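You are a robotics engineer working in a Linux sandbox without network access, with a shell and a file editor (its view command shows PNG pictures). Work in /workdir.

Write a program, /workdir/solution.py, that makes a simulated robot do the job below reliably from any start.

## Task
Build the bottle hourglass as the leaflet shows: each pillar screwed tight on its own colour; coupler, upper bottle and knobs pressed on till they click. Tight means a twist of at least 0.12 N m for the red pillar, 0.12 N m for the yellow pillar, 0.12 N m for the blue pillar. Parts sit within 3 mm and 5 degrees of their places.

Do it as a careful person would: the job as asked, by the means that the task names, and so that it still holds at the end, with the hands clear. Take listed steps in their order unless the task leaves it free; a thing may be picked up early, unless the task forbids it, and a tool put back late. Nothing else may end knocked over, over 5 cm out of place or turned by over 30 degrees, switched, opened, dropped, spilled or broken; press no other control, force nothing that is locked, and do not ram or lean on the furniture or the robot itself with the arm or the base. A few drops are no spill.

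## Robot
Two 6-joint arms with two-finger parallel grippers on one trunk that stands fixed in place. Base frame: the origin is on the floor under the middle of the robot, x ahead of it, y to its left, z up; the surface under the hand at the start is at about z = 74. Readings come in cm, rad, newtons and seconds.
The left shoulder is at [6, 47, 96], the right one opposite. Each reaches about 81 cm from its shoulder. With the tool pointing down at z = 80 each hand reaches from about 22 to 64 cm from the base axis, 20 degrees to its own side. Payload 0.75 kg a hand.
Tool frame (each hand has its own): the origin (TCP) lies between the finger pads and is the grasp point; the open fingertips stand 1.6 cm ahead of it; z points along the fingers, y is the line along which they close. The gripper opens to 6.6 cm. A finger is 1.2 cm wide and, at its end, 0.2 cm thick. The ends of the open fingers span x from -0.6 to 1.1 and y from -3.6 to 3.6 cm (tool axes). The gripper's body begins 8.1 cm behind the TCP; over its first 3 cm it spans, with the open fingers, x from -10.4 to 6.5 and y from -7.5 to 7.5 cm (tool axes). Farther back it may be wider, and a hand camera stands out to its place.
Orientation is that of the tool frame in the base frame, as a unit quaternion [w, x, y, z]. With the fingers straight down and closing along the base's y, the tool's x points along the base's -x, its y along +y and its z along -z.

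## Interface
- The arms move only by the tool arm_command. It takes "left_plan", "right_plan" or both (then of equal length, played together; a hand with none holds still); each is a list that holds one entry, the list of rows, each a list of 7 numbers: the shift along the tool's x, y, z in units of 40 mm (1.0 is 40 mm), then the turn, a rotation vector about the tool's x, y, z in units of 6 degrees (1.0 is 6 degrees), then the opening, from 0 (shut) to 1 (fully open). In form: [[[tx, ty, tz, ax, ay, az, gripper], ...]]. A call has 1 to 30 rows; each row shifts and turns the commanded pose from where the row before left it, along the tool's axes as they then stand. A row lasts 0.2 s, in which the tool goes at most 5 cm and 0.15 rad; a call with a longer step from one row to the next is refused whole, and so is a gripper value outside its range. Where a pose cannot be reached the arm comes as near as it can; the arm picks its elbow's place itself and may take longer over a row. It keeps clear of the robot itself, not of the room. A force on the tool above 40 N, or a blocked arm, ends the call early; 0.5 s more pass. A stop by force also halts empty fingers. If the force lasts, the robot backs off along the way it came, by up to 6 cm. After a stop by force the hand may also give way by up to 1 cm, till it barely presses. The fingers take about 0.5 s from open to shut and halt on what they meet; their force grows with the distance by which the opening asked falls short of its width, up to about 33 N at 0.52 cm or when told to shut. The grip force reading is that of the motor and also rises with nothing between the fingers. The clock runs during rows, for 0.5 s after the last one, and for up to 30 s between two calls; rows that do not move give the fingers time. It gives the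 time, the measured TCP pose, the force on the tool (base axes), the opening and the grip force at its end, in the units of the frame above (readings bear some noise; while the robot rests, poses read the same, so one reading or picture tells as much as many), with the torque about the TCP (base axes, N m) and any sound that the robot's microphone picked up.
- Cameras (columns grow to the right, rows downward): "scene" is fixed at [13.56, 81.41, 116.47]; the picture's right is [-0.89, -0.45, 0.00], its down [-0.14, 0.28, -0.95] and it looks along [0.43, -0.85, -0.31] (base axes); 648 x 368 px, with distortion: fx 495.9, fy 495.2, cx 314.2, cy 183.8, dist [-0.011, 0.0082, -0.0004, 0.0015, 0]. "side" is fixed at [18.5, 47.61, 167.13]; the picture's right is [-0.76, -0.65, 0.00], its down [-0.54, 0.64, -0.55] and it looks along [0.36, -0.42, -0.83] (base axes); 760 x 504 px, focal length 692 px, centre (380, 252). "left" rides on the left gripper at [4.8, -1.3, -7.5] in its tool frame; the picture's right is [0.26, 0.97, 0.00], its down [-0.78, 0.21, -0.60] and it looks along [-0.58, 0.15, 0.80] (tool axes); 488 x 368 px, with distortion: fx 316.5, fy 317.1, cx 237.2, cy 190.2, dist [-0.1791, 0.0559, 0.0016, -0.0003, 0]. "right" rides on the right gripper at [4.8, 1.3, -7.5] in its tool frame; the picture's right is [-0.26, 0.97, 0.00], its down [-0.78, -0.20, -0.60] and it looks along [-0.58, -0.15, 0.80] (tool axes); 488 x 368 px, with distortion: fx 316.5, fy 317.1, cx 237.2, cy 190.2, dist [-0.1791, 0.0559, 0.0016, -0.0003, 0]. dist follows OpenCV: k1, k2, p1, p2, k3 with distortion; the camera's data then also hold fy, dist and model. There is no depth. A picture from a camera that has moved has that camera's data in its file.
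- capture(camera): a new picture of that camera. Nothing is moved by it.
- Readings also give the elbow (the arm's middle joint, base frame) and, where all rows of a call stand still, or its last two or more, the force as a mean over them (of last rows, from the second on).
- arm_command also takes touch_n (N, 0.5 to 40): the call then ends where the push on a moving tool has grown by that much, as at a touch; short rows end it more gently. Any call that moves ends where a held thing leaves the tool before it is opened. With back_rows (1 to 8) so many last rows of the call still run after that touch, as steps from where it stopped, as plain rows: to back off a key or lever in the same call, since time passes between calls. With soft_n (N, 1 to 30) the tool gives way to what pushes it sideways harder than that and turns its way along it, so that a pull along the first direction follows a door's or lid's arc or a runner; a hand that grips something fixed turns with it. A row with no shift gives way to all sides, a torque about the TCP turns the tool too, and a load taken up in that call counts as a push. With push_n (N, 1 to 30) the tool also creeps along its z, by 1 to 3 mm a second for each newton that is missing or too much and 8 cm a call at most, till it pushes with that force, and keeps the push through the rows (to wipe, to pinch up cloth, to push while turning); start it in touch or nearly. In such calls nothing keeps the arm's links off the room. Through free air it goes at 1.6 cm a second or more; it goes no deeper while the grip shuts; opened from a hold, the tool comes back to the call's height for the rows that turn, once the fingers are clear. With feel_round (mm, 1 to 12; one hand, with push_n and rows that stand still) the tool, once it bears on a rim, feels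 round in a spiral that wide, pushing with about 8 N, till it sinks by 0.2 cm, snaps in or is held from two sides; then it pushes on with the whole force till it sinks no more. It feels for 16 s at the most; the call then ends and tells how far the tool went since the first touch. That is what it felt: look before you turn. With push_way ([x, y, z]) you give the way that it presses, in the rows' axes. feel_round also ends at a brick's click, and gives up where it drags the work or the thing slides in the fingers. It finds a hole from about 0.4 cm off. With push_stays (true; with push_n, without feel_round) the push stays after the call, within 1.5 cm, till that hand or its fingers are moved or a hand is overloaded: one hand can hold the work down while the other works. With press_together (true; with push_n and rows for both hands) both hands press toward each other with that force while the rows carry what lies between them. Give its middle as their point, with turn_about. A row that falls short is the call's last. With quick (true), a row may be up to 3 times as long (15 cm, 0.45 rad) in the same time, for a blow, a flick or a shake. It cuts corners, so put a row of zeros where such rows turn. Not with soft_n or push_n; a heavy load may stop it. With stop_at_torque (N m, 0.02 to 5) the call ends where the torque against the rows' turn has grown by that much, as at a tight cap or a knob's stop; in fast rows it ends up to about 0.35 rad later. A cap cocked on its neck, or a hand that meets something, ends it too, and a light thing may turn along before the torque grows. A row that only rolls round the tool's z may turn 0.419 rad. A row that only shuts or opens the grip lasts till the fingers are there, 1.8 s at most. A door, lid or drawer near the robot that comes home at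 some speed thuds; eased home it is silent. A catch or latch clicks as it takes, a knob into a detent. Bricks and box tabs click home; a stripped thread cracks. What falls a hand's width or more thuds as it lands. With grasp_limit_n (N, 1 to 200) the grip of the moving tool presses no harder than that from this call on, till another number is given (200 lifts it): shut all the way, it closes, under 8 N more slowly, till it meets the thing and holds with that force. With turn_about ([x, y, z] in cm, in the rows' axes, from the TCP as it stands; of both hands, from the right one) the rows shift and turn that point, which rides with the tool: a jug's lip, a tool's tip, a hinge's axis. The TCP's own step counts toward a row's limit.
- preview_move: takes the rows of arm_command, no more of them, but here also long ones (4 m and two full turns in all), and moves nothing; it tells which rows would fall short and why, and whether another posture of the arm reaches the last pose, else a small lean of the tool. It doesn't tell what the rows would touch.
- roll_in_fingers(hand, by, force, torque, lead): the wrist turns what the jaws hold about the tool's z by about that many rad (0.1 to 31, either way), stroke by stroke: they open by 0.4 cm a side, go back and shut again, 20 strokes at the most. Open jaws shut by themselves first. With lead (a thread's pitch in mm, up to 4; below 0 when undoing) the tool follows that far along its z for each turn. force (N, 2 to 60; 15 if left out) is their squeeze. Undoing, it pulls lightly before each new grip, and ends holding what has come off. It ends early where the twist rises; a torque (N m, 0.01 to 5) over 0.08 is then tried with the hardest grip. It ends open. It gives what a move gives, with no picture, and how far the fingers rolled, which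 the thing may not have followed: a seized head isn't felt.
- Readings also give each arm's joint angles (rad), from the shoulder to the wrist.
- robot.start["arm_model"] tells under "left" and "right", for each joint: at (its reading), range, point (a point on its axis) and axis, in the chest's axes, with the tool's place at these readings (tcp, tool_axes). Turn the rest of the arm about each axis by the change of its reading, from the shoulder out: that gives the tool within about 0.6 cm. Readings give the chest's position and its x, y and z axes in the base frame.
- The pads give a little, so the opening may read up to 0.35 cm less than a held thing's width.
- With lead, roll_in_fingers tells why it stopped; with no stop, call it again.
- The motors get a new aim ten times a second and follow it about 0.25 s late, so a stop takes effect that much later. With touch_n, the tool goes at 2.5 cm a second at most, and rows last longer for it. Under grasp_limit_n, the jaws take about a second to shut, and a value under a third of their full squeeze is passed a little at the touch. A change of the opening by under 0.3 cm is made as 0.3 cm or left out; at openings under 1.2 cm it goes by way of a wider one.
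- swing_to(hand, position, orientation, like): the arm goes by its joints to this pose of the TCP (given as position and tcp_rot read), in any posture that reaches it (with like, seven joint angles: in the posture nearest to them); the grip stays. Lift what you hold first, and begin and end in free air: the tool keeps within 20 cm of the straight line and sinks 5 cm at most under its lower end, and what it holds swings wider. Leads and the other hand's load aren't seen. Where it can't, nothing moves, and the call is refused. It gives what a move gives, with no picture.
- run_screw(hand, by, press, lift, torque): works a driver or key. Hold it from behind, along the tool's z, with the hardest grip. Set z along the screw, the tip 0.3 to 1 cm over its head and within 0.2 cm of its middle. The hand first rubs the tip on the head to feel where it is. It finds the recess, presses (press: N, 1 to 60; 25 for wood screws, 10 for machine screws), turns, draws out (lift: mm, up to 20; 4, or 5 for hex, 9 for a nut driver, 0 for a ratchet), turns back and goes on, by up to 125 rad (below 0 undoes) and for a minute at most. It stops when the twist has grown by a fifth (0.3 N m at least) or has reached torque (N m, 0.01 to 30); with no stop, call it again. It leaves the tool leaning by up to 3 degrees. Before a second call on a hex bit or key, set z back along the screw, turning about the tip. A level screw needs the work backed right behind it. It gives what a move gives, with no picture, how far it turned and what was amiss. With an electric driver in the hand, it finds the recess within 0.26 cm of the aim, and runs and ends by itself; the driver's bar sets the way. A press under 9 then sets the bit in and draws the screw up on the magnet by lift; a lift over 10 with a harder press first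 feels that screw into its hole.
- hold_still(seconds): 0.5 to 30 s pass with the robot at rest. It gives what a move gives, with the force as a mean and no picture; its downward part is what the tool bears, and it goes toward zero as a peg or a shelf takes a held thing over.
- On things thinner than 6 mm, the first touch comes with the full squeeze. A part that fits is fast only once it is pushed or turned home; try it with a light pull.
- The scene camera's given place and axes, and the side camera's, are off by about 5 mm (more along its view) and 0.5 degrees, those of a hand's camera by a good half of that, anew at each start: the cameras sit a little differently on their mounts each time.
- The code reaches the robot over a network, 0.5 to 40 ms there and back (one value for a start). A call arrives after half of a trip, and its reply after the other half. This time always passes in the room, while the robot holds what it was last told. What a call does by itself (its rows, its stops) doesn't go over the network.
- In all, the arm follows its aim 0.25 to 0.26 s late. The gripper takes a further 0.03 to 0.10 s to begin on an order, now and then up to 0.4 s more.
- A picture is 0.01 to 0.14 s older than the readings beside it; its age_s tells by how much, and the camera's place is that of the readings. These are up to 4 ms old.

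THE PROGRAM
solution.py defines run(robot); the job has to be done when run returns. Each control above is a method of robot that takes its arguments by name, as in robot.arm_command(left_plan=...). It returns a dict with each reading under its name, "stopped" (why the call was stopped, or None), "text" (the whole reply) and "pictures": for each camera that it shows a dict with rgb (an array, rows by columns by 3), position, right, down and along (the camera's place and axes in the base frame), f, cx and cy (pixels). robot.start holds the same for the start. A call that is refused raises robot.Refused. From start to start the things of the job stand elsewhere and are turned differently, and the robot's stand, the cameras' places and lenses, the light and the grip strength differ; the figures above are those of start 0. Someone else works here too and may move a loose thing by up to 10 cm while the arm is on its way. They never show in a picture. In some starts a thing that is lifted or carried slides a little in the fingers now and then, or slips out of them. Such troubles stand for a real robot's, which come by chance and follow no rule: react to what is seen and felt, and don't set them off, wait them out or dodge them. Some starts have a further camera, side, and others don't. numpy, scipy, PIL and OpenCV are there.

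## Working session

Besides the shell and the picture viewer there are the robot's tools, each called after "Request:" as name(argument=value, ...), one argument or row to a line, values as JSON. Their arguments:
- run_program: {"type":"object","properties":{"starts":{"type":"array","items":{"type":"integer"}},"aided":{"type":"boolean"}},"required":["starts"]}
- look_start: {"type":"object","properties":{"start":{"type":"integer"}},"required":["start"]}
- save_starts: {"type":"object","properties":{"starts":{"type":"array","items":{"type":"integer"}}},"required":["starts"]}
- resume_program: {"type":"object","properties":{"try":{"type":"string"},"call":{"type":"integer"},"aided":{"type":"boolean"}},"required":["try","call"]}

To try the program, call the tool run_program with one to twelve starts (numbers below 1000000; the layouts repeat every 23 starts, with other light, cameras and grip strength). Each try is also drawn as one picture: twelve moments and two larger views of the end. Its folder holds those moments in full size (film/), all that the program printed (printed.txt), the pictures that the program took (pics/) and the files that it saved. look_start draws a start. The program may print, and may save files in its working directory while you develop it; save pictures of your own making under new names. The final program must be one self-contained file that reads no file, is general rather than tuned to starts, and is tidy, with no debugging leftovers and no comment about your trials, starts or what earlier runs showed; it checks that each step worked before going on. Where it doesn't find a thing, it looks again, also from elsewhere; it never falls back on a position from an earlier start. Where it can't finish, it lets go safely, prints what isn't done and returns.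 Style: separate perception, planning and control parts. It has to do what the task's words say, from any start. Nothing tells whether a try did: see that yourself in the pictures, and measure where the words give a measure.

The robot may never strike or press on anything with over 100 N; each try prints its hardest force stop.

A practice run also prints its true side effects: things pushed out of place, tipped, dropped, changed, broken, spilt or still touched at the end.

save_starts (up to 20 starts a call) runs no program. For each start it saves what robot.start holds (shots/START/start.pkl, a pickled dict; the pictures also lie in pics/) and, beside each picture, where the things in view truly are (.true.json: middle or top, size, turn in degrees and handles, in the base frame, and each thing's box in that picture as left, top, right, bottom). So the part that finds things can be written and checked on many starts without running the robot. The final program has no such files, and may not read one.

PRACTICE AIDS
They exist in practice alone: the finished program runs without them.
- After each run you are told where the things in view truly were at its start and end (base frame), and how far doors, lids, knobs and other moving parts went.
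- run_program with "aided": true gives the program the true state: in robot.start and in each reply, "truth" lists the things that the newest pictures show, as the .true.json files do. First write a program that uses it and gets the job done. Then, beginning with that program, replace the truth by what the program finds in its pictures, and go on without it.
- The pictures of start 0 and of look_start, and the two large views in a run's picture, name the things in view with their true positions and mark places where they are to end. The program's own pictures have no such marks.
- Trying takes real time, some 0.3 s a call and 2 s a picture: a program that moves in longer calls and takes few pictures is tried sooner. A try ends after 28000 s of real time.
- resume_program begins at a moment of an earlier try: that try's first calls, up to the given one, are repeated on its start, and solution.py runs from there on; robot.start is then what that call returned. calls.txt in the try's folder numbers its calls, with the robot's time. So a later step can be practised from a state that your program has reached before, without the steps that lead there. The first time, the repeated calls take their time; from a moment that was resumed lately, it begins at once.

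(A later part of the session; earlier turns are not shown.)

```bash
cd /workdir; cat src/40_* src/50_*
```

```text
LIKELY, SURE = 0.38, 0.5


def resting(shape, rotation, spot, floor):
    """The pose of a shape that rests on a floor with its middle over a spot."""
    middle = rotation[:, 2] * shape.height / 2
    return make_pose([spot[0] - middle[0], spot[1] - middle[1], floor - (shape.points @ rotation[2]).min()], rotation)


def floor_under(spot, things):
    on_tray = any(np.all(np.abs(transform(inverse(body.pose), [*spot[:2], TABLE])[:2]) < TRAY.corners[2])
                  for body in things if body.name == "tray floor")
    return TRAY_FLOOR if on_tray else TABLE


def nearest_pictures(pictures, points, count):
    """The pictures that show some of the points, the fullest and nearest first."""
    def worth(picture):
        share = sample(picture.free_view(), picture.project(points)[None], cv2.INTER_NEAREST).mean()
        return share / np.linalg.norm(picture.camera[:3, 3] - points.mean(0)) ** 2

    return [picture for picture in sorted(pictures, key=worth, reverse=True)[:count] if worth(picture) > 0]


def sweep(pictures, shape, rotations, area, step=0.25, tile=8.0):
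    """Tries a resting shape all over an area; gives the best score, spot and rotation of each patch."""
    if not rotations:
        return []
    ticks = np.arange(step / 2, tile, step) - tile / 2
    shifts = np.stack(np.meshgrid(ticks, ticks), axis=-1).reshape(-1, 2)
    found = []
    for centre in itertools.product(*[np.arange(low + tile / 2, high + tile / 2, tile) for low, high in area]):
        corners = at_height(centre + circle(max(tile / 2, shape.radius), 8), TRAY_FLOOR + shape.height / 2)
        chosen = nearest_pictures(pictures, corners, 3)
        scores = np.zeros((len(rotations), len(shifts)))
        for score, rotation in zip(scores, rotations):
            body, counts = Body("trial", shape, resting(shape, rotation, centre, TABLE + 0.3 * (shape is not TRAY))), 20
            for picture in chosen:
                edges = picture.outline(body, 5)
                edges = edges.where(np.linspace(0, len(edges.points) - 1, 40).astype(int))
                pixels, normals = picture.trace(edges)
                slopes = picture.project(edges.points + np.eye(2, 3)[:, None]) - pixels
                spots = pixels[:, None] + shifts @ slopes.transpose(1, 0, 2)
                free = sample(picture.free_view(), spots, cv2.INTER_NEAREST)
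                score += np.sum(picture.fits(edges, normals, spots) * free, axis=0)
                counts = counts + free.sum(0)
            score /= counts
        best = scores.max(0).reshape(len(ticks), -1).astype(np.float32)
        for k in np.flatnonzero((best == cv2.dilate(best, np.ones((7, 7)))) & (best > 0.15)):
            found.append((best.flat[k], centre + shifts[k], rotations[scores[:, k].argmax()]))
    return sorted(found, key=lambda trial: -trial[0])


def evidence(pictures, body, things):
    """How well pictures bear out a body: about 0.2 by chance and 0.4 to 0.8 where it is."""
    total, count = 0.0, 12
    for picture in pictures:
        edges = picture.edges(body, things, 3)
        if len(edges.points):
            pixels, normals = picture.trace(edges)
            total += picture.fits(edges, normals, pixels[:, None] + [[-0.5], [0.5]] * normals[:, None]).max(1).sum()
            count += len(pixels)
    return total / count


def settle(pictures, body, things, spread, reach=6):
    """Fits a body to the pictures that show it best, and gives the evidence for it."""
    chosen = [copy.copy(picture) for picture in nearest_pictures(pictures, transform(body.pose, body.shape.points[::3]), 4)]
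    Fit(chosen, [Guess([body], np.array(spread))], things).run(reach)
    return evidence(chosen, body, things)


def overlaps(body, things):
    """Whether a body takes up the room of any of the things; it may stand in the stands."""
    for other in things:
        if other.name == "stand":
            continue
        for a, b in ((body, other), (other, body)):
            points = transform(inverse(b.pose) @ a.pose, a.shape.points)
            inside = b.shape.distance(points)
            if isinstance(b.shape, Lathe) and b.shape.height < 4:
                inside = np.maximum(np.hypot(*points[:, :2].T) - b.shape.radius,
                                    np.abs(points[:, 2] - b.shape.height / 2) - b.shape.height / 2)
            if inside.min() < -0.15 and np.mean(inside < 0.1) > 0.1 or np.linalg.norm(a.middle - b.middle) < 0.8:
                return True
    return False


def standing_turns(shape):
    return [about_z(angle * DEG) for angle in range(0, 360 // shape.symmetry, 8)]


def lying_turns(shape):
    count = 12 if shape.height < 4 else 3 * int(shape.height) + 6
    return [about_z(k * 2 * np.pi / count) @ about_y(np.pi / 2) for k in range(count)] if isinstance(shape, Lathe) else []


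def candidates(pictures, shape, rotations, area, things, count):
    """The likeliest resting bodies of a shape that are not among the things, each with its evidence."""
    found, stilts = [], 0.9 * (shape is YOKE)
    for _, spot, rotation in sweep(pictures, shape, rotations, area):
        body = Body("", shape, resting(shape, rotation, spot, floor_under(spot, things) + stilts))
        if len(found) < count and not overlaps(body, things + [other for _, other in found]):
            found.append((settle(pictures, body, things, [0.4, 0.4, 0.03 + stilts, 0.005, 0.005, 0.07]), body))
    return [(score, body) for score, body in found if not overlaps(body, things)]


def find_tray(pictures, side, things):
    """The fittings of the tray on one side, or none if the pictures do not show it."""
    turns = [about_z(angle * DEG) for angle in range(-21, 22, 3)]
    best = SURE, None
    for _, spot, rotation in sweep(pictures, TRAY, turns, [(46, 62), sorted((8 * side, 40 * side))], 0.5)[:3]:
        tray = Body("tray", TRAY, resting(TRAY, rotation, spot, TABLE))
        score = [settle(pictures, tray, things, [0.5, 0.5, 0.03, 0.002, 0.002, 0.05]) for _ in range(2)][-1]
        best = max(best, (score, tray.pose), key=lambda trial: trial[0])
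    return [] if best[1] is None else [Body(b.name, b.shape, best[1] @ b.pose) for b in TRAY_FITTINGS[side]]


def find_parts(pictures, parts, area, things):
    """Gives parts the poses that together explain the pictures best; those not found get None."""
    choices = []
    for shape in dict.fromkeys(part.shape for part in parts):
        alike = [part for part in parts if part.shape is shape]
        found = candidates(pictures, shape, standing_turns(shape), area, things, len(alike) + 2)
        if sum(score > SURE for score, _ in found) < len(alike):
            found += candidates(pictures, shape, lying_turns(shape), area, things, len(alike) + 2)
        found = [(score - LIKELY, body) for score, body in found if score > LIKELY]
        choices.append((alike, list(itertools.combinations(found + [(0, None)] * len(alike), len(alike)))))
    plans = [(0, [])]
    clash = functools.cache(lambda a, b: a is not None and b is not None and overlaps(a, [b]))
    for _, options in choices:
        plans = [(total + sum(score for score, _ in option), bodies + [body for _, body in option])
                 for total, bodies in plans for option in options]
        plans = [plan for plan in plans if not any(clash(*pair) for pair in itertools.combinations(plan[1], 2))]
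        plans = sorted(plans, key=lambda plan: -plan[0])[:60]
    for part, body in zip([part for alike, _ in choices for part in alike], plans[0][1]):
        part.pose = None if body is None else body.pose


def examine(pictures, part, things):
    """Fits a loose part to close pictures, trying a small one every way up; gives the share of its edges found."""
    shape, floor, cameras = part.shape, floor_under(part.middle, things), 1.7 * Fit.CAMERA_SPREAD
    others = [body for body in things if body is not part]
    Fit(pictures, [Guess([part], np.array([0.5, 0.5, 0.15, 0.05, 0.05, 0.05]))], others, cameras).run()
    poses = [part.pose]
    if shape in (KNOB, COUPLER):
        turns = [np.eye(3), about_y(np.pi), *lying_turns(shape)]
        poses += [resting(shape, rotation, part.middle, floor) for rotation in turns]
    trials = [Guess([Body(part.name, shape, pose)], np.array([0.2, 0.2, 0.1, 0.15, 0.15, 0.15])) for pose in poses]
    for guess in trials:
        copies = [copy.copy(picture) for picture in pictures]
        for reach in (6, 1):
            Fit(copies, [guess], others).run(reach)
    best = max(trials, key=lambda guess: np.sum(guess.support - 0.55))
    part.pose = best.bodies[0].pose
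    if tilt_of(part.pose) < (15 if shape is KNOB else 4) * DEG:
        part.pose = turned_about(part.pose, part.middle, aligning(part.pose[:3, 2], UP))
    return share_found(best)


# ======================================================================================
# Planning
# ======================================================================================

@dataclass
class Load:
    """What a hand has between its fingers: their opening, and a shape with its pose in the tool frame."""

    opening: float
    shape: object = None
    pose: np.ndarray = None
    lean: float = np.pi


class Space:
    """The room that one arm has among obstacles. The cage between the pillars is no free air, but it may be entered."""

    FAR, SAFE, FREE = 3.0, 2.2, 1.5
    FOREARM = np.outer(np.arange(4, 32, 3), UP)

    def __init__(self, arm, obstacles):
        self.arm, self.bodies = arm, list(obstacles)
        self.obstacles = [(body.shape, inverse(body.pose)) for body in obstacles]
        corners = [transform(body.pose, body.shape.points) for body in obstacles]
        self.low = np.array([c.min(0) for c in corners]) - self.FAR
        self.high = np.array([c.max(0) for c in corners]) + self.FAR

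    def solid(self):
        return Space(self.arm, [body for body in self.bodies if body.shape is not CAGE])

    def gaps(self, postures, load, table=True):
        """The least distance to the obstacles and the table at each posture, up to FAR."""
        cloud, padding = self.arm.gripper.cloud(load.opening)
        if load.shape is not None:
            cloud = np.vstack([cloud, transform(load.pose, load.shape.points)])
        padding = np.r_[padding, np.zeros(len(cloud) - len(padding)), np.full(len(self.FOREARM), 4.5)]
        links = [self.arm.links(q) for q in postures]
        points = np.array([np.vstack([transform(tool, cloud), transform(forearm, self.FOREARM)])
                           for _, forearm, tool in links], np.float32)
        gaps = np.minimum((points[..., 2] - padding).min(1) - TABLE * table, self.FAR)
        lows, highs = points.min(1) - 2, points.max(1) + 2
        for (shape, into), low, high in zip(self.obstacles, self.low, self.high):
            near = np.flatnonzero(np.all((highs > low) & (lows < high), axis=1))
            if len(near):
                within = np.all(np.abs(points[near] - (low + high) / 2) < (high - low) / 2 + padding[:, None], axis=2)
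                rows, columns = np.nonzero(within)
                distances = shape.distance(transform(into, points[near[rows], columns])) - padding[columns]
                np.minimum.at(gaps, near[rows], distances)
        return gaps

    def way_out(self, q, load, lift=0.0, ways=()):
        """The roomiest way from a tight spot into free air: up by `lift`, then along a line or two.

        It gives the least gap on the way and the postures, from q on.
        """
        pose = self.arm.true_pose(q)
        lifted = shifted(pose, lift * UP)
        rise = self.arm.line(q, [lifted]) if lift else []
        if rise is None:
            return -np.inf, []
        rise = [q] + rise
        start, back = self.solid.gaps(rise, Load(load.opening)).min(), -pose[:3, 2]
        flat = unit(back * [1, 1, 0] + 0.05 * UP)
        choices = [[19 * way] for way in (back, unit(back + UP), flat, *ways)]
        best = -np.inf, -np.inf, []
        for shifts in choices + [[26 * UP], [0.7 * flat + UP, 0.7 * flat + 26 * UP]]:
            traced = self.arm.trace(rise[-1], [shifted(lifted, shift) for shift in shifts], 1.2)
            line, gaps, count = [], np.zeros(0), 0
            while not count and gaps.min(initial=np.inf) > max(best[0] - 0.1, 0):
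                more = [p for p in itertools.islice(traced, 4) if p is not None]
                if not more:
                    break
                line, gaps = line + more, np.r_[gaps, self.solid.gaps(more, load)]
                count = next((k + 1 for k in range(max(len(line) - len(more), 1), len(line))
                              if gaps[k] >= self.FREE and self.gaps([line[k]], load)[0] >= self.FREE), 0)
            if count:
                least = min(start, gaps[:count].min())
                merit = min(least, 1.0) + 0.1 * min(gaps[:count].min(), 1.0) - 0.008 * count
                if merit > best[0]:
                    best = merit, least, rise + line[:count]
        return best[1:]

    def swing_path(self, start, end):
        steps = np.abs(end - start) @ [40, 40, 30, 10, 15, 8] / 2.5
        return list(np.linspace(start, end, int(steps) + 2))

    def detours(self, q):
        """Postures like q, drawn up and back."""
        pose = self.arm.read_pose(q)
        inward = unit((self.arm.shoulder - pose[:3, 3]) * [1, 1, 0])
        found = [q]
        for up, back in list(itertools.product((0, 5, 12, 22), (0, 7, 17)))[1:]:
            via = np.r_[self.arm.nearest_reading(shifted(pose, up * UP + back * inward), q)[:3], q[3:]]
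            via[4] -= (via[1:3] - q[1:3]).sum() * np.cos(q[3])
            if np.any(via != q) and np.all(via > self.arm.limits[0] + 0.06) and np.all(via < self.arm.limits[1] - 0.06):
                found.append(via)
        return found

    def route(self, start, end, load):
        """The postures to swing through from start to end, or None."""
        ends = [(self.arm.true_pose(q)[:3, 3], gap) for q, gap in zip((start, end), self.gaps([start, end], load))]
        known = {}

        def clear(a, b):
            key = a.tobytes() + b.tobytes()
            if key not in known:
                path = self.swing_path(a, b)
                poses = np.array([self.arm.true_pose(q) for q in path])
                needed = np.minimum(self.SAFE, np.min([min(gap, self.FREE) - 0.3 + 0.15 * np.linalg.norm(
                    poses[:, :3, 3] - place, axis=1) for place, gap in ends], axis=0))
                upright = load.shape is None or max(tilt_of(pose @ load.pose) for pose in poses) <= load.lean
                known[key] = (upright and np.all(self.gaps(path[::4], load) >= needed[::4])
                              and np.all(self.gaps(path, load) >= needed))
            return known[key]

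        def legs(*stops):
            return [(a, b) for a, b in zip(stops, stops[1:]) if np.any(a != b)]

        routes = [legs(start, a, b, end) for a in self.detours(start) for b in self.detours(end)]
        for route in sorted(routes, key=lambda r: sum(len(self.swing_path(*leg)) + 6 for leg in r)):
            if all(clear(*leg) for leg in route[:1] + route[::-1]):
                return [b for _, b in route]
        return None


@dataclass
class Grip:
    """A way to hold a part: the tool's pose in the part's frame, the width there and the opening to come with."""

    pose: np.ndarray
    width: float
    opening: float
    drawback: float = 0.0


def grips(spot, pitches, width, opening, depth=0.0, azimuth=0.0):
    """Grips on a spot of a part, which lies `depth` ahead of the TCP; the first pitch is liked best."""
    return [Grip(make_pose(spot, leaning(azimuth, pitch * DEG)) @ make_pose([-0.35, 0, -depth]),
                 width, opening, 0.004 * abs(pitch - pitches[0])) for pitch in pitches]


@dataclass
class Stance:
    """A posture at a part, with the ways between it and free air, each starting at that posture."""

    merit: float
    q: np.ndarray
    loaded: list
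    empty: list


def best_stance(space, shape, pose, grip, lift, opening, ways=(), least=0.08):
    """Finds the best turn round a part's axis at which to take it from a pose or leave it there."""
    held = Load(grip.width, shape if grip.width else None, inverse(grip.pose))
    turns = np.arange(shape.symmetry) * 2 * np.pi / shape.symmetry
    postures = [q for angle in turns for q in space.arm.postures(pose @ make_pose(rotation=about_z(angle)) @ grip.pose)
                if abs(q[3]) < 2.4]
    if not postures:
        return None
    gaps = np.minimum(space.solid.gaps(postures, Load(opening)), space.solid.gaps(postures, Load(grip.width)))
    merits = np.minimum(gaps, 1.0) - [space.arm.strain(q) for q in postures]
    around = Space(space.arm, space.bodies + [Body("part", shape, pose)])
    best = None
    for k in [k for k in np.argsort(-merits) if gaps[k] > least][:6]:
        if best and best.merit > merits[k] - 0.05:
            break
        loaded_gap, loaded = space.way_out(postures[k], held, lift, ways)
        empty_gap, empty = around.way_out(postures[k], Load(opening), 0, ways)
        gap = min(loaded_gap, gaps[k], empty_gap + 0.7)
        merit = min(gap, 1.0) - space.arm.strain(postures[k])
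        if min(loaded_gap, empty_gap) > least and (best is None or merit > best.merit):
            best = Stance(merit, postures[k], loaded, empty)
    return best


def view_postures(arm, target, distance, swerve, elevation, roll, dodge=9 * DEG):
    """The postures from which the camera looks at a target, swerved from the shoulder's line to it.

    The target lies by `dodge` off the middle of the picture, on the side away from the fingers.
    """
    along = about_z(heading(target - arm.shoulder) + swerve * DEG) @ about_y(elevation * DEG)[:, 0]
    down = unit(UP - along * along[2])
    axes = np.c_[np.cross(down, along), down, along] @ about_z((roll - 15 * arm.side) * DEG) @ turn([-dodge, 0, 0])
    postures = arm.postures(make_pose(target - distance * along, axes) @ inverse(arm.true_mount()))
    return [q for q in postures if abs(q[3]) < 2.2 and abs(q[5]) < 2.7]


def nearest_view(space, target, least_distance, swerve, elevation, roll, load):
    """The posture in free air that has such a view from the least distance, or None."""
    postures = [q for distance in least_distance * 1.09 ** np.arange(11)
                for q in view_postures(space.arm, target, distance, swerve, elevation, roll)]
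    return next((q for q in postures if space.gaps([q], load)[0] > space.SAFE + 0.2), None)
```

```bash
cd /workdir; cat src/55_* src/60_*
```

```text
HOVER = 0.6
FINGERTIPS = np.array([0.35, 0, 1.5])
KNURL = 17 * UP


@dataclass(eq=False)
class Part(Body):
    """A part of the leaflet: its seat in the foot's frame, the side whose hand fits it, and how it does so.

    The part goes onto its base by `depth`, under a push of `force`; carried, it may tilt by `lean`.
    """

    seat: np.ndarray = None
    base: Body = None
    side: int = LEFT
    grips: list = None
    depth: float = 0.0
    force: float = 8.0
    clicks: bool = False
    lean: float = np.pi


def leaflet(foot):
    """The parts in the order in which they go on the foot."""
    parts = []

    def add(name, shape, height, base, side, holds, depth, spot=(0, 0), **push):
        parts.append(Part(name, shape, None, make_pose([*spot, height]), base, side, holds, depth, **push))
        return parts[-1]

    posts = list(zip(PILLAR_COLOURS, PILLAR_SPOTS))
    pillars = [add(f"{colour} pillar", PILLARS[colour], 1.75, foot, LEFT,
                   grips([0, 0, 10.3], (25, 15, 35, 45), 1.3, 3.4, 0.2), 0.45, spot) for colour, spot in posts]
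    cup = add("lower cup", LOWER_CUP, 1.35, foot, RIGHT,
              [grip for y in (2.45, -2.45) for grip in grips([0.15, y, 2.5], (29, 27, 32), 0.4, 1.3, 0.6)], 0.85)
    sand = add("sand bottle", SAND_BOTTLE, 2.64, cup, RIGHT, grips([0, 0, 8.1], (20, 10, 30), 1.7, 2.6, 0.3), 1.0,
               lean=0.5)
    coupler = add("coupler", COUPLER, 10.24, sand, RIGHT, grips([0, 0, 2.1], (27, 25, 30, 22), 2.6, 3.3, 0.9), 1.4,
                  force=26, clicks=True)
    empty = add("empty bottle", EMPTY_BOTTLE, 11.84, coupler, RIGHT,
                grips([0, 0, 7.9], (60, 50, 70, 40, 80), 4.2, 5.2, 0.6), 1.4, force=26, clicks=True)
    lid = add("upper cup", UPPER_CUP, 19.84, empty, RIGHT, grips([0, 0, 1.95], (60, 50, 70, 40, 80), 1.2, 2.6, 1.15), 1.0)
    yoke = add("yoke", YOKE, 21.34, lid, LEFT,
               [grip for azimuth in (0, np.pi) for grip in grips([2.9, 0, 0.5], (65, 55, 75, 45, 85), 2.1, 3.6, 1.0, azimuth)], 2.8)
    collars = [add(f"collar on the {colour} pillar", COLLAR, 22.34, pillar, LEFT,
                   grips([0, 0, 0.55], (60, 50, 70, 40, 80), 1.8, 3.2, 1.15), 1.8, spot)
               for (colour, spot), pillar in zip(posts, pillars)]
    for (colour, spot), pillar in zip(posts, pillars):
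        add(f"knob on the {colour} pillar", KNOB, 23.14, pillar, LEFT,
            grips([0, 0, 1.1], (55, 45, 65, 35, 75, 25, 15, 5), 2.0, 3.4, 0.7), 1.0, spot, force=26, clicks=True)
    return parts


@dataclass
class Transfer:
    """A grip with which a part can be both taken and seated, and the stance and opening for taking it."""

    merit: float
    grip: Grip
    stance: Stance
    opening: float


def gaps_of_frame(foot):
    """The level ways out between the pillars."""
    return [foot.pose[:3, :3] @ level((60 + 120 * k) * DEG) for k in range(3)]


def seating_stance(space, part, grip, foot):
    return best_stance(space, part.shape, foot.pose @ part.seat, grip, part.depth + HOVER, grip.opening, gaps_of_frame(foot))


def plan_transfer(space, part, foot):
    """The best way to take a part from where it lies to its seat, or None."""
    found = []
    for grip in part.grips:
        for opening in (min(max(grip.opening, grip.width + 1.9), 6.6), grip.opening):
            stance = best_stance(space, part.shape, part.pose, grip, 3.0 if part.shape.height > 12 else 2.0, opening)
            if stance is not None:
                seating = seating_stance(space, part, grip, foot)
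                if seating is not None:
                    merit = 0.5 * stance.merit + seating.merit - grip.drawback + 0.1 * (opening - grip.opening)
                    found.append(Transfer(merit, grip, stance, opening))
                if stance.merit > 0.5:
                    break
    return max(found, key=lambda transfer: transfer.merit, default=None)


def way_onto_foot(space, foot, radii, pitches):
    """The postures from shut fingertips just over the foot, at one of some radii, out into free air."""
    speck, best = tube(0.1, 0, 0.1, "wood"), (-np.inf, None)
    for rank, (radius, pitch) in enumerate(itertools.product(radii, pitches)):
        grip = grips([-radius, 0, 0.8 + FOOT.height], [pitch], 0, 0, FINGERTIPS[2])[0]
        stance = best[0] < 0.3 - 0.05 * rank and best_stance(space, speck, foot.pose, grip, 0, 0, gaps_of_frame(foot))
        if stance and stance.merit - 0.05 * rank > best[0]:
            best = stance.merit - 0.05 * rank, stance.loaded
    if best[1] is None:
        raise NoWay(f"the {space.arm.name} hand cannot reach the foot")
    return best[1]


def way_to_knurl(space, pillar):
    """The postures from upright fingers at both sides of a pillar's knurl out into free air."""
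    knurl = transform(pillar.pose, KNURL)
    inward = unit((space.arm.shoulder - knurl) * [1, 1, 0])
    q = space.arm.nearest_posture(make_pose(knurl, leaning(heading(-inward), np.pi / 2)), np.zeros(6))
    way = [] if q is None else space.way_out(q, Load(3.6), 0, [unit(inward + rise * UP) for rise in (0, 0.6, 1.5)])[1]
    if not way:
        raise NoWay(f"the {pillar.name} is out of reach from above")
    return way


def onto(pose, target, shape):
    """The least motion that takes a shape from a pose to one that looks the same as the target."""
    rotation = aligning(pose[:3, 2], target[:3, 2])
    if isinstance(shape, Plate):
        twist = heading((target[:3, :3].T @ rotation @ pose[:3, :3])[:, 0])
        rotation = turn(-target[:3, 2] * wrapped(twist, 2 * np.pi / shape.symmetry)) @ rotation
    middle = transform(pose, shape.middle)
    return make_pose(transform(target, shape.middle) - rotation @ middle, rotation)


def watching_postures(space, points, occluders, load):
    """Two postures from which a camera sees some points well, from different sides."""
    views, target = [], points.mean(0)
    for swerve, elevation in itertools.product(range(-60, 61, 20), (15, 30, 45)):
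        q = nearest_view(space, target, 12, swerve, elevation, 0, load)
        if q is not None:
            eye = (space.arm.true_pose(q) @ space.arm.true_mount())[:3, 3]
            seen = 1 - hidden(points, eye, occluders, 0.2).mean()
            views.append(((seen + 0.05) ** 2 / np.linalg.norm(eye - target) * np.cos(elevation * DEG), heading(eye - target), q))
    pair = max(itertools.combinations(views, 2), default=views,
               key=lambda ab: ab[0][0] * ab[1][0] * (abs(np.sin(ab[0][1] - ab[1][1])) + 0.05))
    return [q for _, _, q in sorted(pair, key=lambda view: view[0])]


def foot_path(foot, things, shoulder):
    """Where to slide the foot's middle, step by step, so that a hand can stand upright over each pillar."""
    cells = np.stack(np.meshgrid(np.arange(27, 64, 0.5), np.arange(-20, 20, 0.5), indexing="ij"), axis=-1)
    points = np.vstack([transform(body.pose, body.shape.points)[:, :2] for body in things if body is not foot])
    room = KDTree(points).query(cells)[0] - FOOT.radius
    pillars = transform(foot.pose, at_height(PILLAR_SPOTS, 0))[:, :2] - foot.pose[:2, 3]
    reach = np.linalg.norm(cells[..., None, :] + pillars - shoulder[:2], axis=-1).max(-1)
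    costs = 0.3 * (np.maximum(reach - 53, 0) ** 2 + np.maximum(4 - room, 0) ** 2 + np.maximum(32 - cells[..., 0], 0) ** 2
                   + 0.2 * np.maximum(cells[..., 1] - 4, 0) ** 2)
    tolls, ends = 0.01 + 0.003 * np.maximum(4 - room, 0) ** 3, costs
    for _ in range(150):
        costs = np.minimum(ends, tolls + np.minimum(minimum_filter(costs, footprint=[[0, 1, 0], [1, 0, 1], [0, 1, 0]]),
                                                    minimum_filter(costs, 3) + 0.4 * tolls))
    path = [np.unravel_index(np.linalg.norm(cells - foot.pose[:2, 3], axis=-1).argmin(), costs.shape)]
    while costs[path[-1]] < ends[path[-1]]:
        around = itertools.product(*[range(max(k - 1, 0), min(k + 2, n)) for k, n in zip(path[-1], costs.shape)])
        path.append(min(around, key=lambda cell: costs[cell]))
    return uniform_filter1d(np.array([cells[cell] for cell in path]), 7, axis=0, mode="nearest")


# ======================================================================================
# Control
# ======================================================================================

class Setback(Exception):
    """A move did not go as planned; the step that made it may be tried again."""


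class NoWay(Setback):
    """A move was not begun, since no free way was found for it."""


class Refusal(Setback):
    """The robot did not take a move."""


class JointPlay:
    """How the soft joints trail their aims: they sag, and friction holds them within a band."""

    STIFFNESS = np.array([50, 265, 227, 15, 45, 10.4])
    # Per joint, in mrad: a constant, the sag per N m, the friction and its rise per N m; then a
    # further constant and friction that hold only round the present posture.
    TYPICAL = np.array([[0, 0, 4.8, 0, 0, 0], [0, 2.92, 2.8, 1.37, 0, 0], [0, 2.5, 5, 1, 0, 0],
                        [0, 25, 2.4, 4, 0, 0], [1, 7, 2.5, 2, 0, 0], [0, 0, 4.3, 0, 0, 0]]) / 1000
    SPREAD = np.array([[1, 1, 2, 1, 1, 1.5], [2, 0.3, 2, 0.3, 2, 1.5], [2, 0.4, 2.5, 0.4, 2, 1.5],
                       [1, 15, 1, 4, 5, 3], [2, 3, 1, 2, 3, 2], [1, 1, 1.5, 1, 2, 2]]) / 1000
    NOISE = np.array([1.5, 1.8, 2, 5, 4, 5]) / 1000

    def __init__(self, arm):
        self.arm = arm
        self.terms = self.TYPICAL.copy()
        self.covariance = np.array([np.diag(row ** 2) for row in self.SPREAD])

    def features(self, q, way, exerted=0):
        torques, ones = self.arm.gravity_torques(q), np.ones(6)
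        return np.c_[ones, torques, -way, -way * np.abs(torques - exerted), ones, -way]

    def aim_for(self, q, way, force=(0, 0, 0)):
        """The aim that brings the joints to q, moving this way, with the hand exerting a force."""
        exerted = self.arm.jacobian(q)[:3].T @ force / 100
        return q - np.sum(self.features(q, way, exerted) * self.terms, axis=1) + exerted / self.STIFFNESS

    def learn(self, q, aim, runs):
        """Takes in the end of a free move, with the signed lengths of the joints' last runs."""
        kept = np.r_[np.ones(4), np.full(2, 0.97 * np.exp(-np.abs(runs).max()))]
        self.terms *= kept
        for j, features in enumerate(self.features(q, np.sign(runs))):
            covariance = self.covariance[j] * np.outer(kept, kept) + np.diag((1 - kept ** 2) * self.SPREAD[j] ** 2)
            surprise, spread = q[j] - aim[j] - features @ self.terms[j], covariance @ features
            noise = self.NOISE[j] ** 2 + (0.008 * np.exp(-abs(runs[j]) / 0.005)) ** 2 + (surprise / 4) ** 2
            self.terms[j] += spread * surprise / (features @ spread + noise)
            self.covariance[j] = covariance - np.outer(spread, spread) / (features @ spread + noise)


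class Hand:
    """Moves one hand to true poses, making up for its arm's sag and friction."""

    FULL_OPENING = 6.6

    def __init__(self, robot, name, start):
        self.robot, self.name = robot, name
        self.arm = ArmModel(name, start)
        self.play = JointPlay(self.arm)
        self.opening = self.FULL_OPENING
        self.way = np.zeros(6)
        self.other = self.held = self.hold = None
        self.gripped, self.way_out, self.heard = 0.0, [], ""
        self.take_readings(start)
        self.aim = self.play.aim_for(self.q, self.way)
        self.goal = self.q

    @property
    def pose(self):
        return self.arm.true_pose(self.q)

    @property
    def load(self):
        if self.held is None:
            return Load(self.opening)
        return Load(self.width, self.held.shape, self.hold, max(tilt_of(self.held.pose), self.held.lean) + 0.1)

    def bodies(self):
        return self.arm.bodies(self.q, self.width)

    def take_readings(self, reply):
        """The position reading is finer than the joint readings and is used to sharpen them."""
        q = np.delete(np.array(reply[self.name + "_joint angles"], float), 2)
        jacobian = self.arm.jacobian(q)[:3]
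        miss = np.array(reply[self.name + "_position"]) - self.arm.read_pose(q)[:3, 3]
        self.q = q + jacobian.T @ np.linalg.solve(jacobian @ jacobian.T + 30 * np.eye(3), miss)
        self.width = reply[self.name + "_grip_width"]
        self.force = np.array(reply[self.name + "_wrist_force"])
        self.twist = reply[self.name + "_wrist_torque"][2]
        self.reply = reply
        if self.held is not None:
            self.held.pose = self.pose @ self.hold

    def call(self, control, **arguments):
        try:
            self.take_readings(control(**arguments))
        except self.robot.Refused as refusal:
            raise Refusal(f"the {self.name} arm refused a move: {refusal}") from refusal
        self.other.take_readings(self.reply)
        self.heard += str(self.reply.get("heard", ""))
        if self.reply["stopped"]:
            for hand in (self, self.other):
                hand.aim = hand.goal = hand.q
        for hand in (self, self.other):
            if hand.held is not None and hand.width < max(hand.gripped - 0.6, 0.4 * hand.gripped):
                lost, hand.held = hand.held, None
                raise Setback(f"the {lost.name} slipped out of the fingers")
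        if self.reply["stopped"]:
            raise Setback(f"the {self.name} arm was {self.reply['stopped']}")

    def play_aims(self, aims, **options):
        """Sends joint aims as rows, one each."""
        for first in range(0, len(aims), 30):
            rows = []
            for aim in aims[first:first + 30]:
                step = inverse(self.arm.read_pose(self.aim)) @ self.arm.read_pose(aim)
                rows.append([*step[:3, 3] / 4, *turn_vector(step[:3, :3]) / (6 * DEG),
                             self.opening / self.FULL_OPENING])
                self.aim = aim
            self.call(self.robot.arm_command, **{self.name + "_plan": [np.array(rows).tolist()]}, **options)

    def swing(self, q):
        """Goes to a posture by the joints, in free air; where the robot finds no way itself, it is led by rows."""
        travel = q - self.q
        aim = self.play.aim_for(q, np.sign(travel))
        pose = self.arm.read_pose(aim)
        try:
            self.call(self.robot.swing_to, hand=self.name, position=pose[:3, 3].tolist(),
                      orientation=np.roll(Rotation.from_matrix(pose[:3, :3]).as_quat(), 1).tolist(),
                      like=np.insert(aim, 2, 0).tolist())
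        except Refusal:
            self.play_aims(self.paced(list(np.linspace(self.aim, aim, 20)), 3.0))
        self.aim, self.goal, self.way = aim, q, np.sign(travel)
        if np.abs(self.q - q)[[0, 1, 2, 4]].max() > 0.12:
            self.aim, self.goal = self.arm.nearest_reading(pose, self.q), self.q
            raise Setback(f"the {self.name} arm did not reach its posture")
        self.play.learn(self.q, self.aim, travel)

    def follow(self, postures, pace=2.5, force=None):
        """Goes through postures at a pace in cm a row; a move without force teaches the model of the play."""
        aims, last, run = [self.aim], self.q, np.zeros(6)
        for q in postures:
            way = np.where(np.abs(q - last) > 0.001, np.sign(q - last), self.way)
            run = np.where(way == self.way, run, 0) + np.abs(q - last)
            self.way, last = way, q
            aims.append(self.play.aim_for(q, way, np.zeros(3) if force is None else force))
        self.play_aims(self.paced(aims, pace))
        self.goal = postures[-1]
        if force is None:
            self.play.learn(self.q, self.aim, self.way * run)

    def paced(self, aims, pace):
        """Spreads a chain of aims over rows that keep to the pace."""
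        poses = [self.arm.read_pose(aim) for aim in aims]
        steps = [difference(b, a) for a, b in zip(poses, poses[1:])]
        rows = [max(np.linalg.norm(s[:3]) / pace, np.linalg.norm(s[3:]) / 0.11,
                    np.abs(b - a).max() / 0.2, 0.01) for s, a, b in zip(steps, aims, aims[1:])]
        times = np.r_[0, np.cumsum(rows)]
        ticks = np.linspace(0, times[-1], int(np.ceil(times[-1])) + 1)[1:]
        return list(np.array([np.interp(ticks, times, column) for column in np.transpose(aims)]).T)

    def move(self, *poses, **options):
        """Goes along straight lines through poses."""
        postures = self.arm.line(self.goal, poses)
        if postures is None:
            raise Setback(f"the {self.name} arm cannot follow the line")
        self.follow(postures, **options)

    def poses_at(self, postures, motion=np.eye(4)):
        return [motion @ self.arm.true_pose(q) for q in postures]

    def go_in(self, way_out, motion=np.eye(4)):
        """Enters a tight spot backwards along the postures of a way out, which has moved by a motion."""
        self.way_out = self.poses_at(way_out, motion)
        self.move(*self.way_out[::-1], pace=1.0)

    def withdraw(self):
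        """Leaves a tight spot by the way that was laid down for it."""
        poses, self.way_out = self.way_out, []
        if poses:
            nearest = np.argmin([np.linalg.norm(pose[:3, 3] - self.pose[:3, 3]) for pose in poses])
            offset = self.pose @ inverse(poses[nearest])
            self.goal = self.q
            self.move(*[offset @ pose for pose in poses[min(nearest + 1, len(poses) - 1):]], pace=1.0)

    def home_in(self, pose, tolerance):
        """Corrects the hand's place, if need be twice."""
        for _ in range(2):
            if np.linalg.norm((self.pose - pose)[:3, 3]) > tolerance:
                self.goal = self.q
                self.move(pose, pace=0.6)

    def stirring(self, point):
        """The slight turn about a point of the hand that keeps all joints running while it sinks by 1 cm.

        A joint that barely moves sticks, and the hand then neither finds its way nor gives.
        """
        jacobian = self.arm.jacobian(self.q)
        jacobian[:3] += np.cross(jacobian[3:].T, self.pose[:3, :3] @ point).T
        turns = np.array(list(itertools.product(*np.outer([0.03, 0.03, 0.06], np.linspace(-1, 1, 7)))))
        runs = np.c_[np.tile(-UP, (len(turns), 1)), turns] @ np.linalg.inv(jacobian).T
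        doubts = np.linalg.norm(jacobian[:2], axis=0) * 0.004 * np.exp(-np.abs(runs) / 0.01)
        return turns[np.argmin(np.sum(doubts ** 2, axis=1) + turns ** 2 @ [0.8, 0.8, 0.2])]

    def land(self, pose, point, depth):
        """Brings a point of the hand straight down through its place at a pose, and on by a depth."""
        spot, stir = transform(pose, point), self.stirring(point)
        poses = [shifted(turned_about(pose, spot, turn(stir * min(drop, 0.2))), -drop * UP) for drop in (-HOVER, -0.4, 0, depth)]
        self.goal = self.q
        self.move(poses[0], pace=0.8)
        self.goal = self.q
        self.move(*poses[1:], pace=0.5, force=np.zeros(3))

    def work_in(self, pose, point, force, sway):
        """Pushes down at a pose with a force, swaying about a point of the hand."""
        spot, stir = transform(pose, point), self.stirring(point)
        self.goal = self.q
        self.move(*[turned_about(pose, spot, turn(stir * sway * side)) for side in (-1, 1, 0)], pace=0.5, force=-force * UP)

    def push(self, pose, force):
        """Pushes straight down at a pose with a force."""
        q = self.arm.nearest_posture(pose, self.q)
        self.way = np.clip(self.arm.jacobian(q)[:3].T @ (-force * UP) / 30, -1, 1)
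        self.play_aims(self.paced([self.aim, self.play.aim_for(q, self.way, -force * UP)], 0.4))
        self.goal = self.q

    def relax(self):
        """Lets the joints' aims go back to where the hand stands."""
        self.way, self.goal = np.zeros(6), self.q
        self.play_aims(self.paced([self.aim, self.play.aim_for(self.q, self.way)], 0.8))

    def roll(self, angles):
        """Turns the wrist about the fingers' direction, by one angle a row."""
        self.play_aims([self.aim - np.r_[np.zeros(5), self.arm.side * angle] for angle in np.cumsum(angles)])
        self.goal = np.r_[self.goal[:5], self.q[5]]

    def roll_to(self, angle):
        """Turns the wrist to an angle from its middle."""
        way = angle + self.arm.side * self.aim[5]
        count = int(abs(way) / 0.4) + 1
        self.roll(np.full(count, way / count))

    def grip(self, opening, limit=200):
        self.opening = float(np.clip(opening, 0, self.FULL_OPENING))
        self.play_aims([self.aim] * (3 if limit > 100 else 5), grasp_limit_n=limit)

    def shoot(self):
        data = self.robot.capture(camera=self.name)["pictures"][self.name]
        fingers = [body for body in self.bodies() if body.name == "finger"]
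        return Picture(data, self.arm, self.q, fingers + self.other.bodies())
```

```bash
cd /workdir; cat src/65_* src/70_*
```

```text
class Rig:
    """Both hands, and what is known of the things round them. The frame is the foot with all that is on it."""

    UNSEEN = Body("all that may stand on the table", box((18, 100), (-80, 80), (0, 99)), np.eye(4))

    def __init__(self, robot):
        self.left, self.right = self.hands = [Hand(robot, name, robot.start) for name in ("left", "right")]
        self.left.other, self.right.other = self.right, self.left
        self.calibration = Calibration([hand.arm for hand in self.hands])
        self.foot = Body("foot", FOOT)
        self.parts = leaflet(self.foot)
        self.frame, self.trays, self.unseen = [self.foot], [], [self.UNSEEN]

    @property
    def things(self):
        return [body for body in [self.foot, *self.trays, *self.parts] if body.pose is not None]

    def hand_for(self, part):
        return self.left if part.side == LEFT else self.right

    def space(self, hand, without=(), alone=False):
        things = [body for body in self.things if body is not hand.held and body not in without]
        things += [Body("cage", CAGE, self.foot.pose)] * (len(self.frame) > 2)
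        return Space(hand.arm, ROOM + self.unseen + things + ([] if alone else hand.other.bodies()))

    def travel(self, hand, q, beyond=(), first=True):
        """Swings a hand through free air to a posture.

        If it has the first right, the other one makes way, also for the postures beyond.
        """
        if first and Space(hand.arm, hand.other.bodies()).gaps([q, *beyond], hand.load, False).min() < Space.FAR:
            self.park(hand.other)
        route = self.space(hand).route(hand.goal, q, hand.load)
        if route is None and first:
            self.park(hand.other)
            route = self.space(hand).route(hand.goal, q, hand.load)
        if route is None:
            raise NoWay(f"there is no free way for the {hand.name} hand")
        for posture in route:
            hand.swing(posture)

    def park(self, hand):
        spot = np.array([30, 33 * hand.arm.side, 108])
        q = hand.arm.nearest_posture(make_pose(spot, leaning(heading(spot - hand.arm.shoulder), 70 * DEG)), np.zeros(6))
        hand.withdraw()
        if np.abs(q - hand.goal).max() > 0.1:
            self.travel(hand, q, first=False)

    def open(self, hand, opening=Hand.FULL_OPENING):
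        """Sets the opening of empty fingers, at a place where they have the room."""
        if hand.held is None and opening != hand.opening:
            if self.space(hand).gaps([hand.q], Load(opening))[0] < 1.2:
                self.park(hand)
            hand.grip(opening)

    def view(self, hand, target, distance, swerve=0, elevation=60, roll=0):
        """A picture of a place, or None if the hand cannot take it so."""
        self.open(hand)
        q = nearest_view(self.space(hand, alone=True), np.array(target, float), distance, swerve, elevation, roll, hand.load)
        if q is None:
            return None
        try:
            self.travel(hand, q)
        except NoWay:
            return None
        return hand.shoot()

    def move_frame(self, foot_pose):
        motion = foot_pose @ np.linalg.inv(self.foot.pose)
        for body in self.frame:
            body.pose = motion @ body.pose


HIGH_VIEWS = ((0, 55, 0), (30, 50, 40), (0, 65, 90), (20, 70, 150), (0, 40, 0), (-30, 50, -40), (0, 65, -90))
LOW_VIEWS = ((0, 45, 0), (40, 35, 20), (-30, 35, -20), (0, 55, 90), (10, 70, -140), (0, 70, 150))
CLOSE_VIEWS = ((25, 45, 0), (-25, 45, 0), (0, 60, 0), (0, 35, 0), (0, 75, 150), (50, 35, 0), (-50, 35, 0))
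ROUND_VIEWS = ((55, 35, 0), (-55, 35, 0), (0, 80, 150))
OWN_CAMERA = np.array([0.01] * 3 + [0.02 * DEG] * 3)


def calibrate(rig, hand, views, distance, moved=False):
    """Looks at the foot from several sides, which tells where it is and how the arm errs; gives the sightings' count."""
    foot, calibration, count = rig.foot, rig.calibration, 0
    for view in views:
        picture = rig.view(hand, [50, -4, 76] if foot.pose is None else foot.middle, distance, *view)
        pose = None if picture is None else find_foot(picture, [])
        if pose is None:
            continue
        if foot.pose is None:
            foot.pose = pose
        if not calibration.places or moved or np.linalg.norm((pose - calibration.foot_pose)[:3, 3]) > 4:
            calibration.new_place(pose)
            moved = False
        rig.move_frame(pose)
        count += calibration.add(picture, [foot], rig.frame)
        rig.move_frame(calibration.foot_pose)
    return count


def find_frame(rig, hand):
    """Looks for the frame till it is seen, farther and farther from where it last stood."""
    if calibrate(rig, hand, HIGH_VIEWS[:2], 24, moved=True):
        return
    for target in itertools.product((50, 34, 62), (0, -18, 18), [TABLE]):
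        picture = rig.view(hand, target, 30)
        pose = None if picture is None else find_foot(picture, [])
        if pose is not None:
            rig.foot.pose = pose if rig.foot.pose is None else rig.foot.pose
            rig.move_frame(pose)
            if calibrate(rig, hand, HIGH_VIEWS[:2], 24, moved=True):
                return
    raise Setback("the foot is not to be seen")


def overview(rig, hand, area, swerve=0):
    """Pictures that cover an area of the table."""
    ticks = [np.linspace(low + 7, high - 7, int((high - low) / 17) + 1) for low, high in area]
    pictures = []
    for k, x in enumerate(ticks[0]):
        for y in ticks[1][::1 - 2 * (k % 2)]:
            reach = np.hypot(x - hand.arm.shoulder[0], y - hand.arm.shoulder[1])
            pictures.append(rig.view(hand, [x, y, 75], 28, swerve, np.clip(112 - reach, 42, 75) - abs(swerve) / 3))
    return [picture for picture in pictures if picture is not None]


def survey(rig, hand):
    """Finds the tray and the parts on a hand's side."""
    side = hand.arm.side
    area, tray = [(31, 71), sorted((2 * side, 50 * side))], []
    missing = [part for part in rig.parts if part.side == side]
    for swerve in (0, 25, -25):
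        pictures = overview(rig, hand, area, swerve)
        if not tray:
            tray = find_tray(pictures, side, rig.things)
            rig.trays += tray
        find_parts(pictures, missing, area, rig.things)
        missing = [part for part in missing if part.pose is None]
        if tray and not missing:
            break


def look_closely(rig, hand, part):
    """Whether a loose part is where it was thought to be; if so, its pose is now known closely."""
    def take(views, count):
        shots = (rig.view(hand, part.middle, 11 + 0.7 * part.shape.height, *view) for view in views)
        return list(itertools.islice(filter(None, shots), count))

    pictures = take(CLOSE_VIEWS, 2)
    found = len(pictures) > 0 and examine(pictures, part, rig.things) > 0.45
    if found and part.shape is KNOB and tilt_of(part.pose) > 0.1:
        found = examine(pictures + take(ROUND_VIEWS, 3), part, rig.things) > 0.45
    return found


def search(rig, hand, part):
    """Finds a loose part: where it was last seen, round that place, or anywhere."""
    areas = [[(24, 72), sorted((-6 * part.side, 50 * part.side))], [(24, 72), (-26, 26)]]
    if part.pose is not None:
        if look_closely(rig, hand, part):
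            return
        areas.insert(0, [(middle - 16, middle + 16) for middle in part.middle[:2]])
    for area, swerve in zip(areas + areas, [0] * len(areas) + [25] * len(areas)):
        part.pose = None
        rig.unseen = [Body("the lost part", box((18, 100), (-80, 80), (0, TRAY_FLOOR + part.shape.height)), np.eye(4))]
        try:
            pictures = overview(rig, hand, area, swerve)
        finally:
            rig.unseen = []
        find_parts(pictures, [part], area, rig.things)
        if part.pose is not None and look_closely(rig, hand, part):
            return
    part.pose = None
    raise Setback(f"the {part.name} is not to be seen")


def sight_part(rig, hand, part):
    """Finds a loose part just ahead of the fingers; gives the motion by which it is off."""
    before, guess = part.pose, Guess([part], np.array([0.4, 0.4, 0.12, 0.01, 0.01, 0.02]))
    picture = hand.shoot()
    for reach in (28, 2):
        Fit([picture], [guess], rig.things, OWN_CAMERA).run(reach)
    if share_found(guess) < 0.35:
        raise Setback(f"the {part.name} is no longer where it was")
    return part.pose @ inverse(before)


def sight_frame(rig, hand, watched=(), loose=()):
    """Measures the frame, loose parts on it and what the hand holds, all as they lie to that hand.

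    `watched` are pictures by the other hand. It gives the guesses, the frame's first.
    """
    pictures = [hand.shoot(), *watched]
    cameras = np.array([OWN_CAMERA] + [1.5 * Fit.CAMERA_SPREAD] * len(watched))
    rig.move_frame(make_pose([*rig.foot.pose[:2, 3], TABLE], about_z(heading(rig.foot.pose[:, 0]))))
    guesses = [Guess(list(rig.frame), np.array([0.35, 0.35, 0.1, 0.003, 0.003, 0.03]))]
    held = []
    if hand.held is not None:
        spread = [0.2, 0.05, 0.2, 0.02, 0.06, 0.02] if hand.held.shape is not KNOB else [0.2, 0.05, 0.2, 0.1, 0.1, 0.1]
        held = [Guess([hand.held], np.array(spread), hand.pose[:3, 3], hand.pose[:3, :3])]
    for reach in (28, 2):
        Fit(pictures, guesses + held, rig.things, cameras).run(reach)
    if loose:
        guesses[0].bodies = [body for body in rig.frame if body not in loose]
        guesses += [Guess([body], np.array([0.15, 0.15, 0.3, 0.02, 0.02, 0.02])) for body in loose]
        Fit(pictures, guesses + held, rig.things, cameras).run(12)
    if held:
        hand.hold = inverse(hand.pose) @ hand.held.pose
    return guesses + held


def watch(rig, hand, postures):
    """Pictures by the other hand, from those of the postures that it can reach while this one keeps still."""
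    pictures = []
    for q in postures:
        try:
            rig.travel(hand.other, q, first=False)
        except NoWay:
            continue
        pictures.append(hand.other.shoot())
    return pictures


def plan_watching(rig, hand, points):
    """Where the other hand can watch points from without standing in this one's way out."""
    rig.open(hand.other)
    far = hand.arm.nearest_posture(hand.way_out[-1], hand.q) if hand.way_out else None
    room = rig.space(hand.other).bodies + ([] if far is None else hand.arm.bodies(far, hand.FULL_OPENING))
    occluders = hand.bodies() + opaque([body for body in rig.things if body is not hand.held])
    return watching_postures(Space(hand.other.arm, room), points, occluders, hand.other.load)
```

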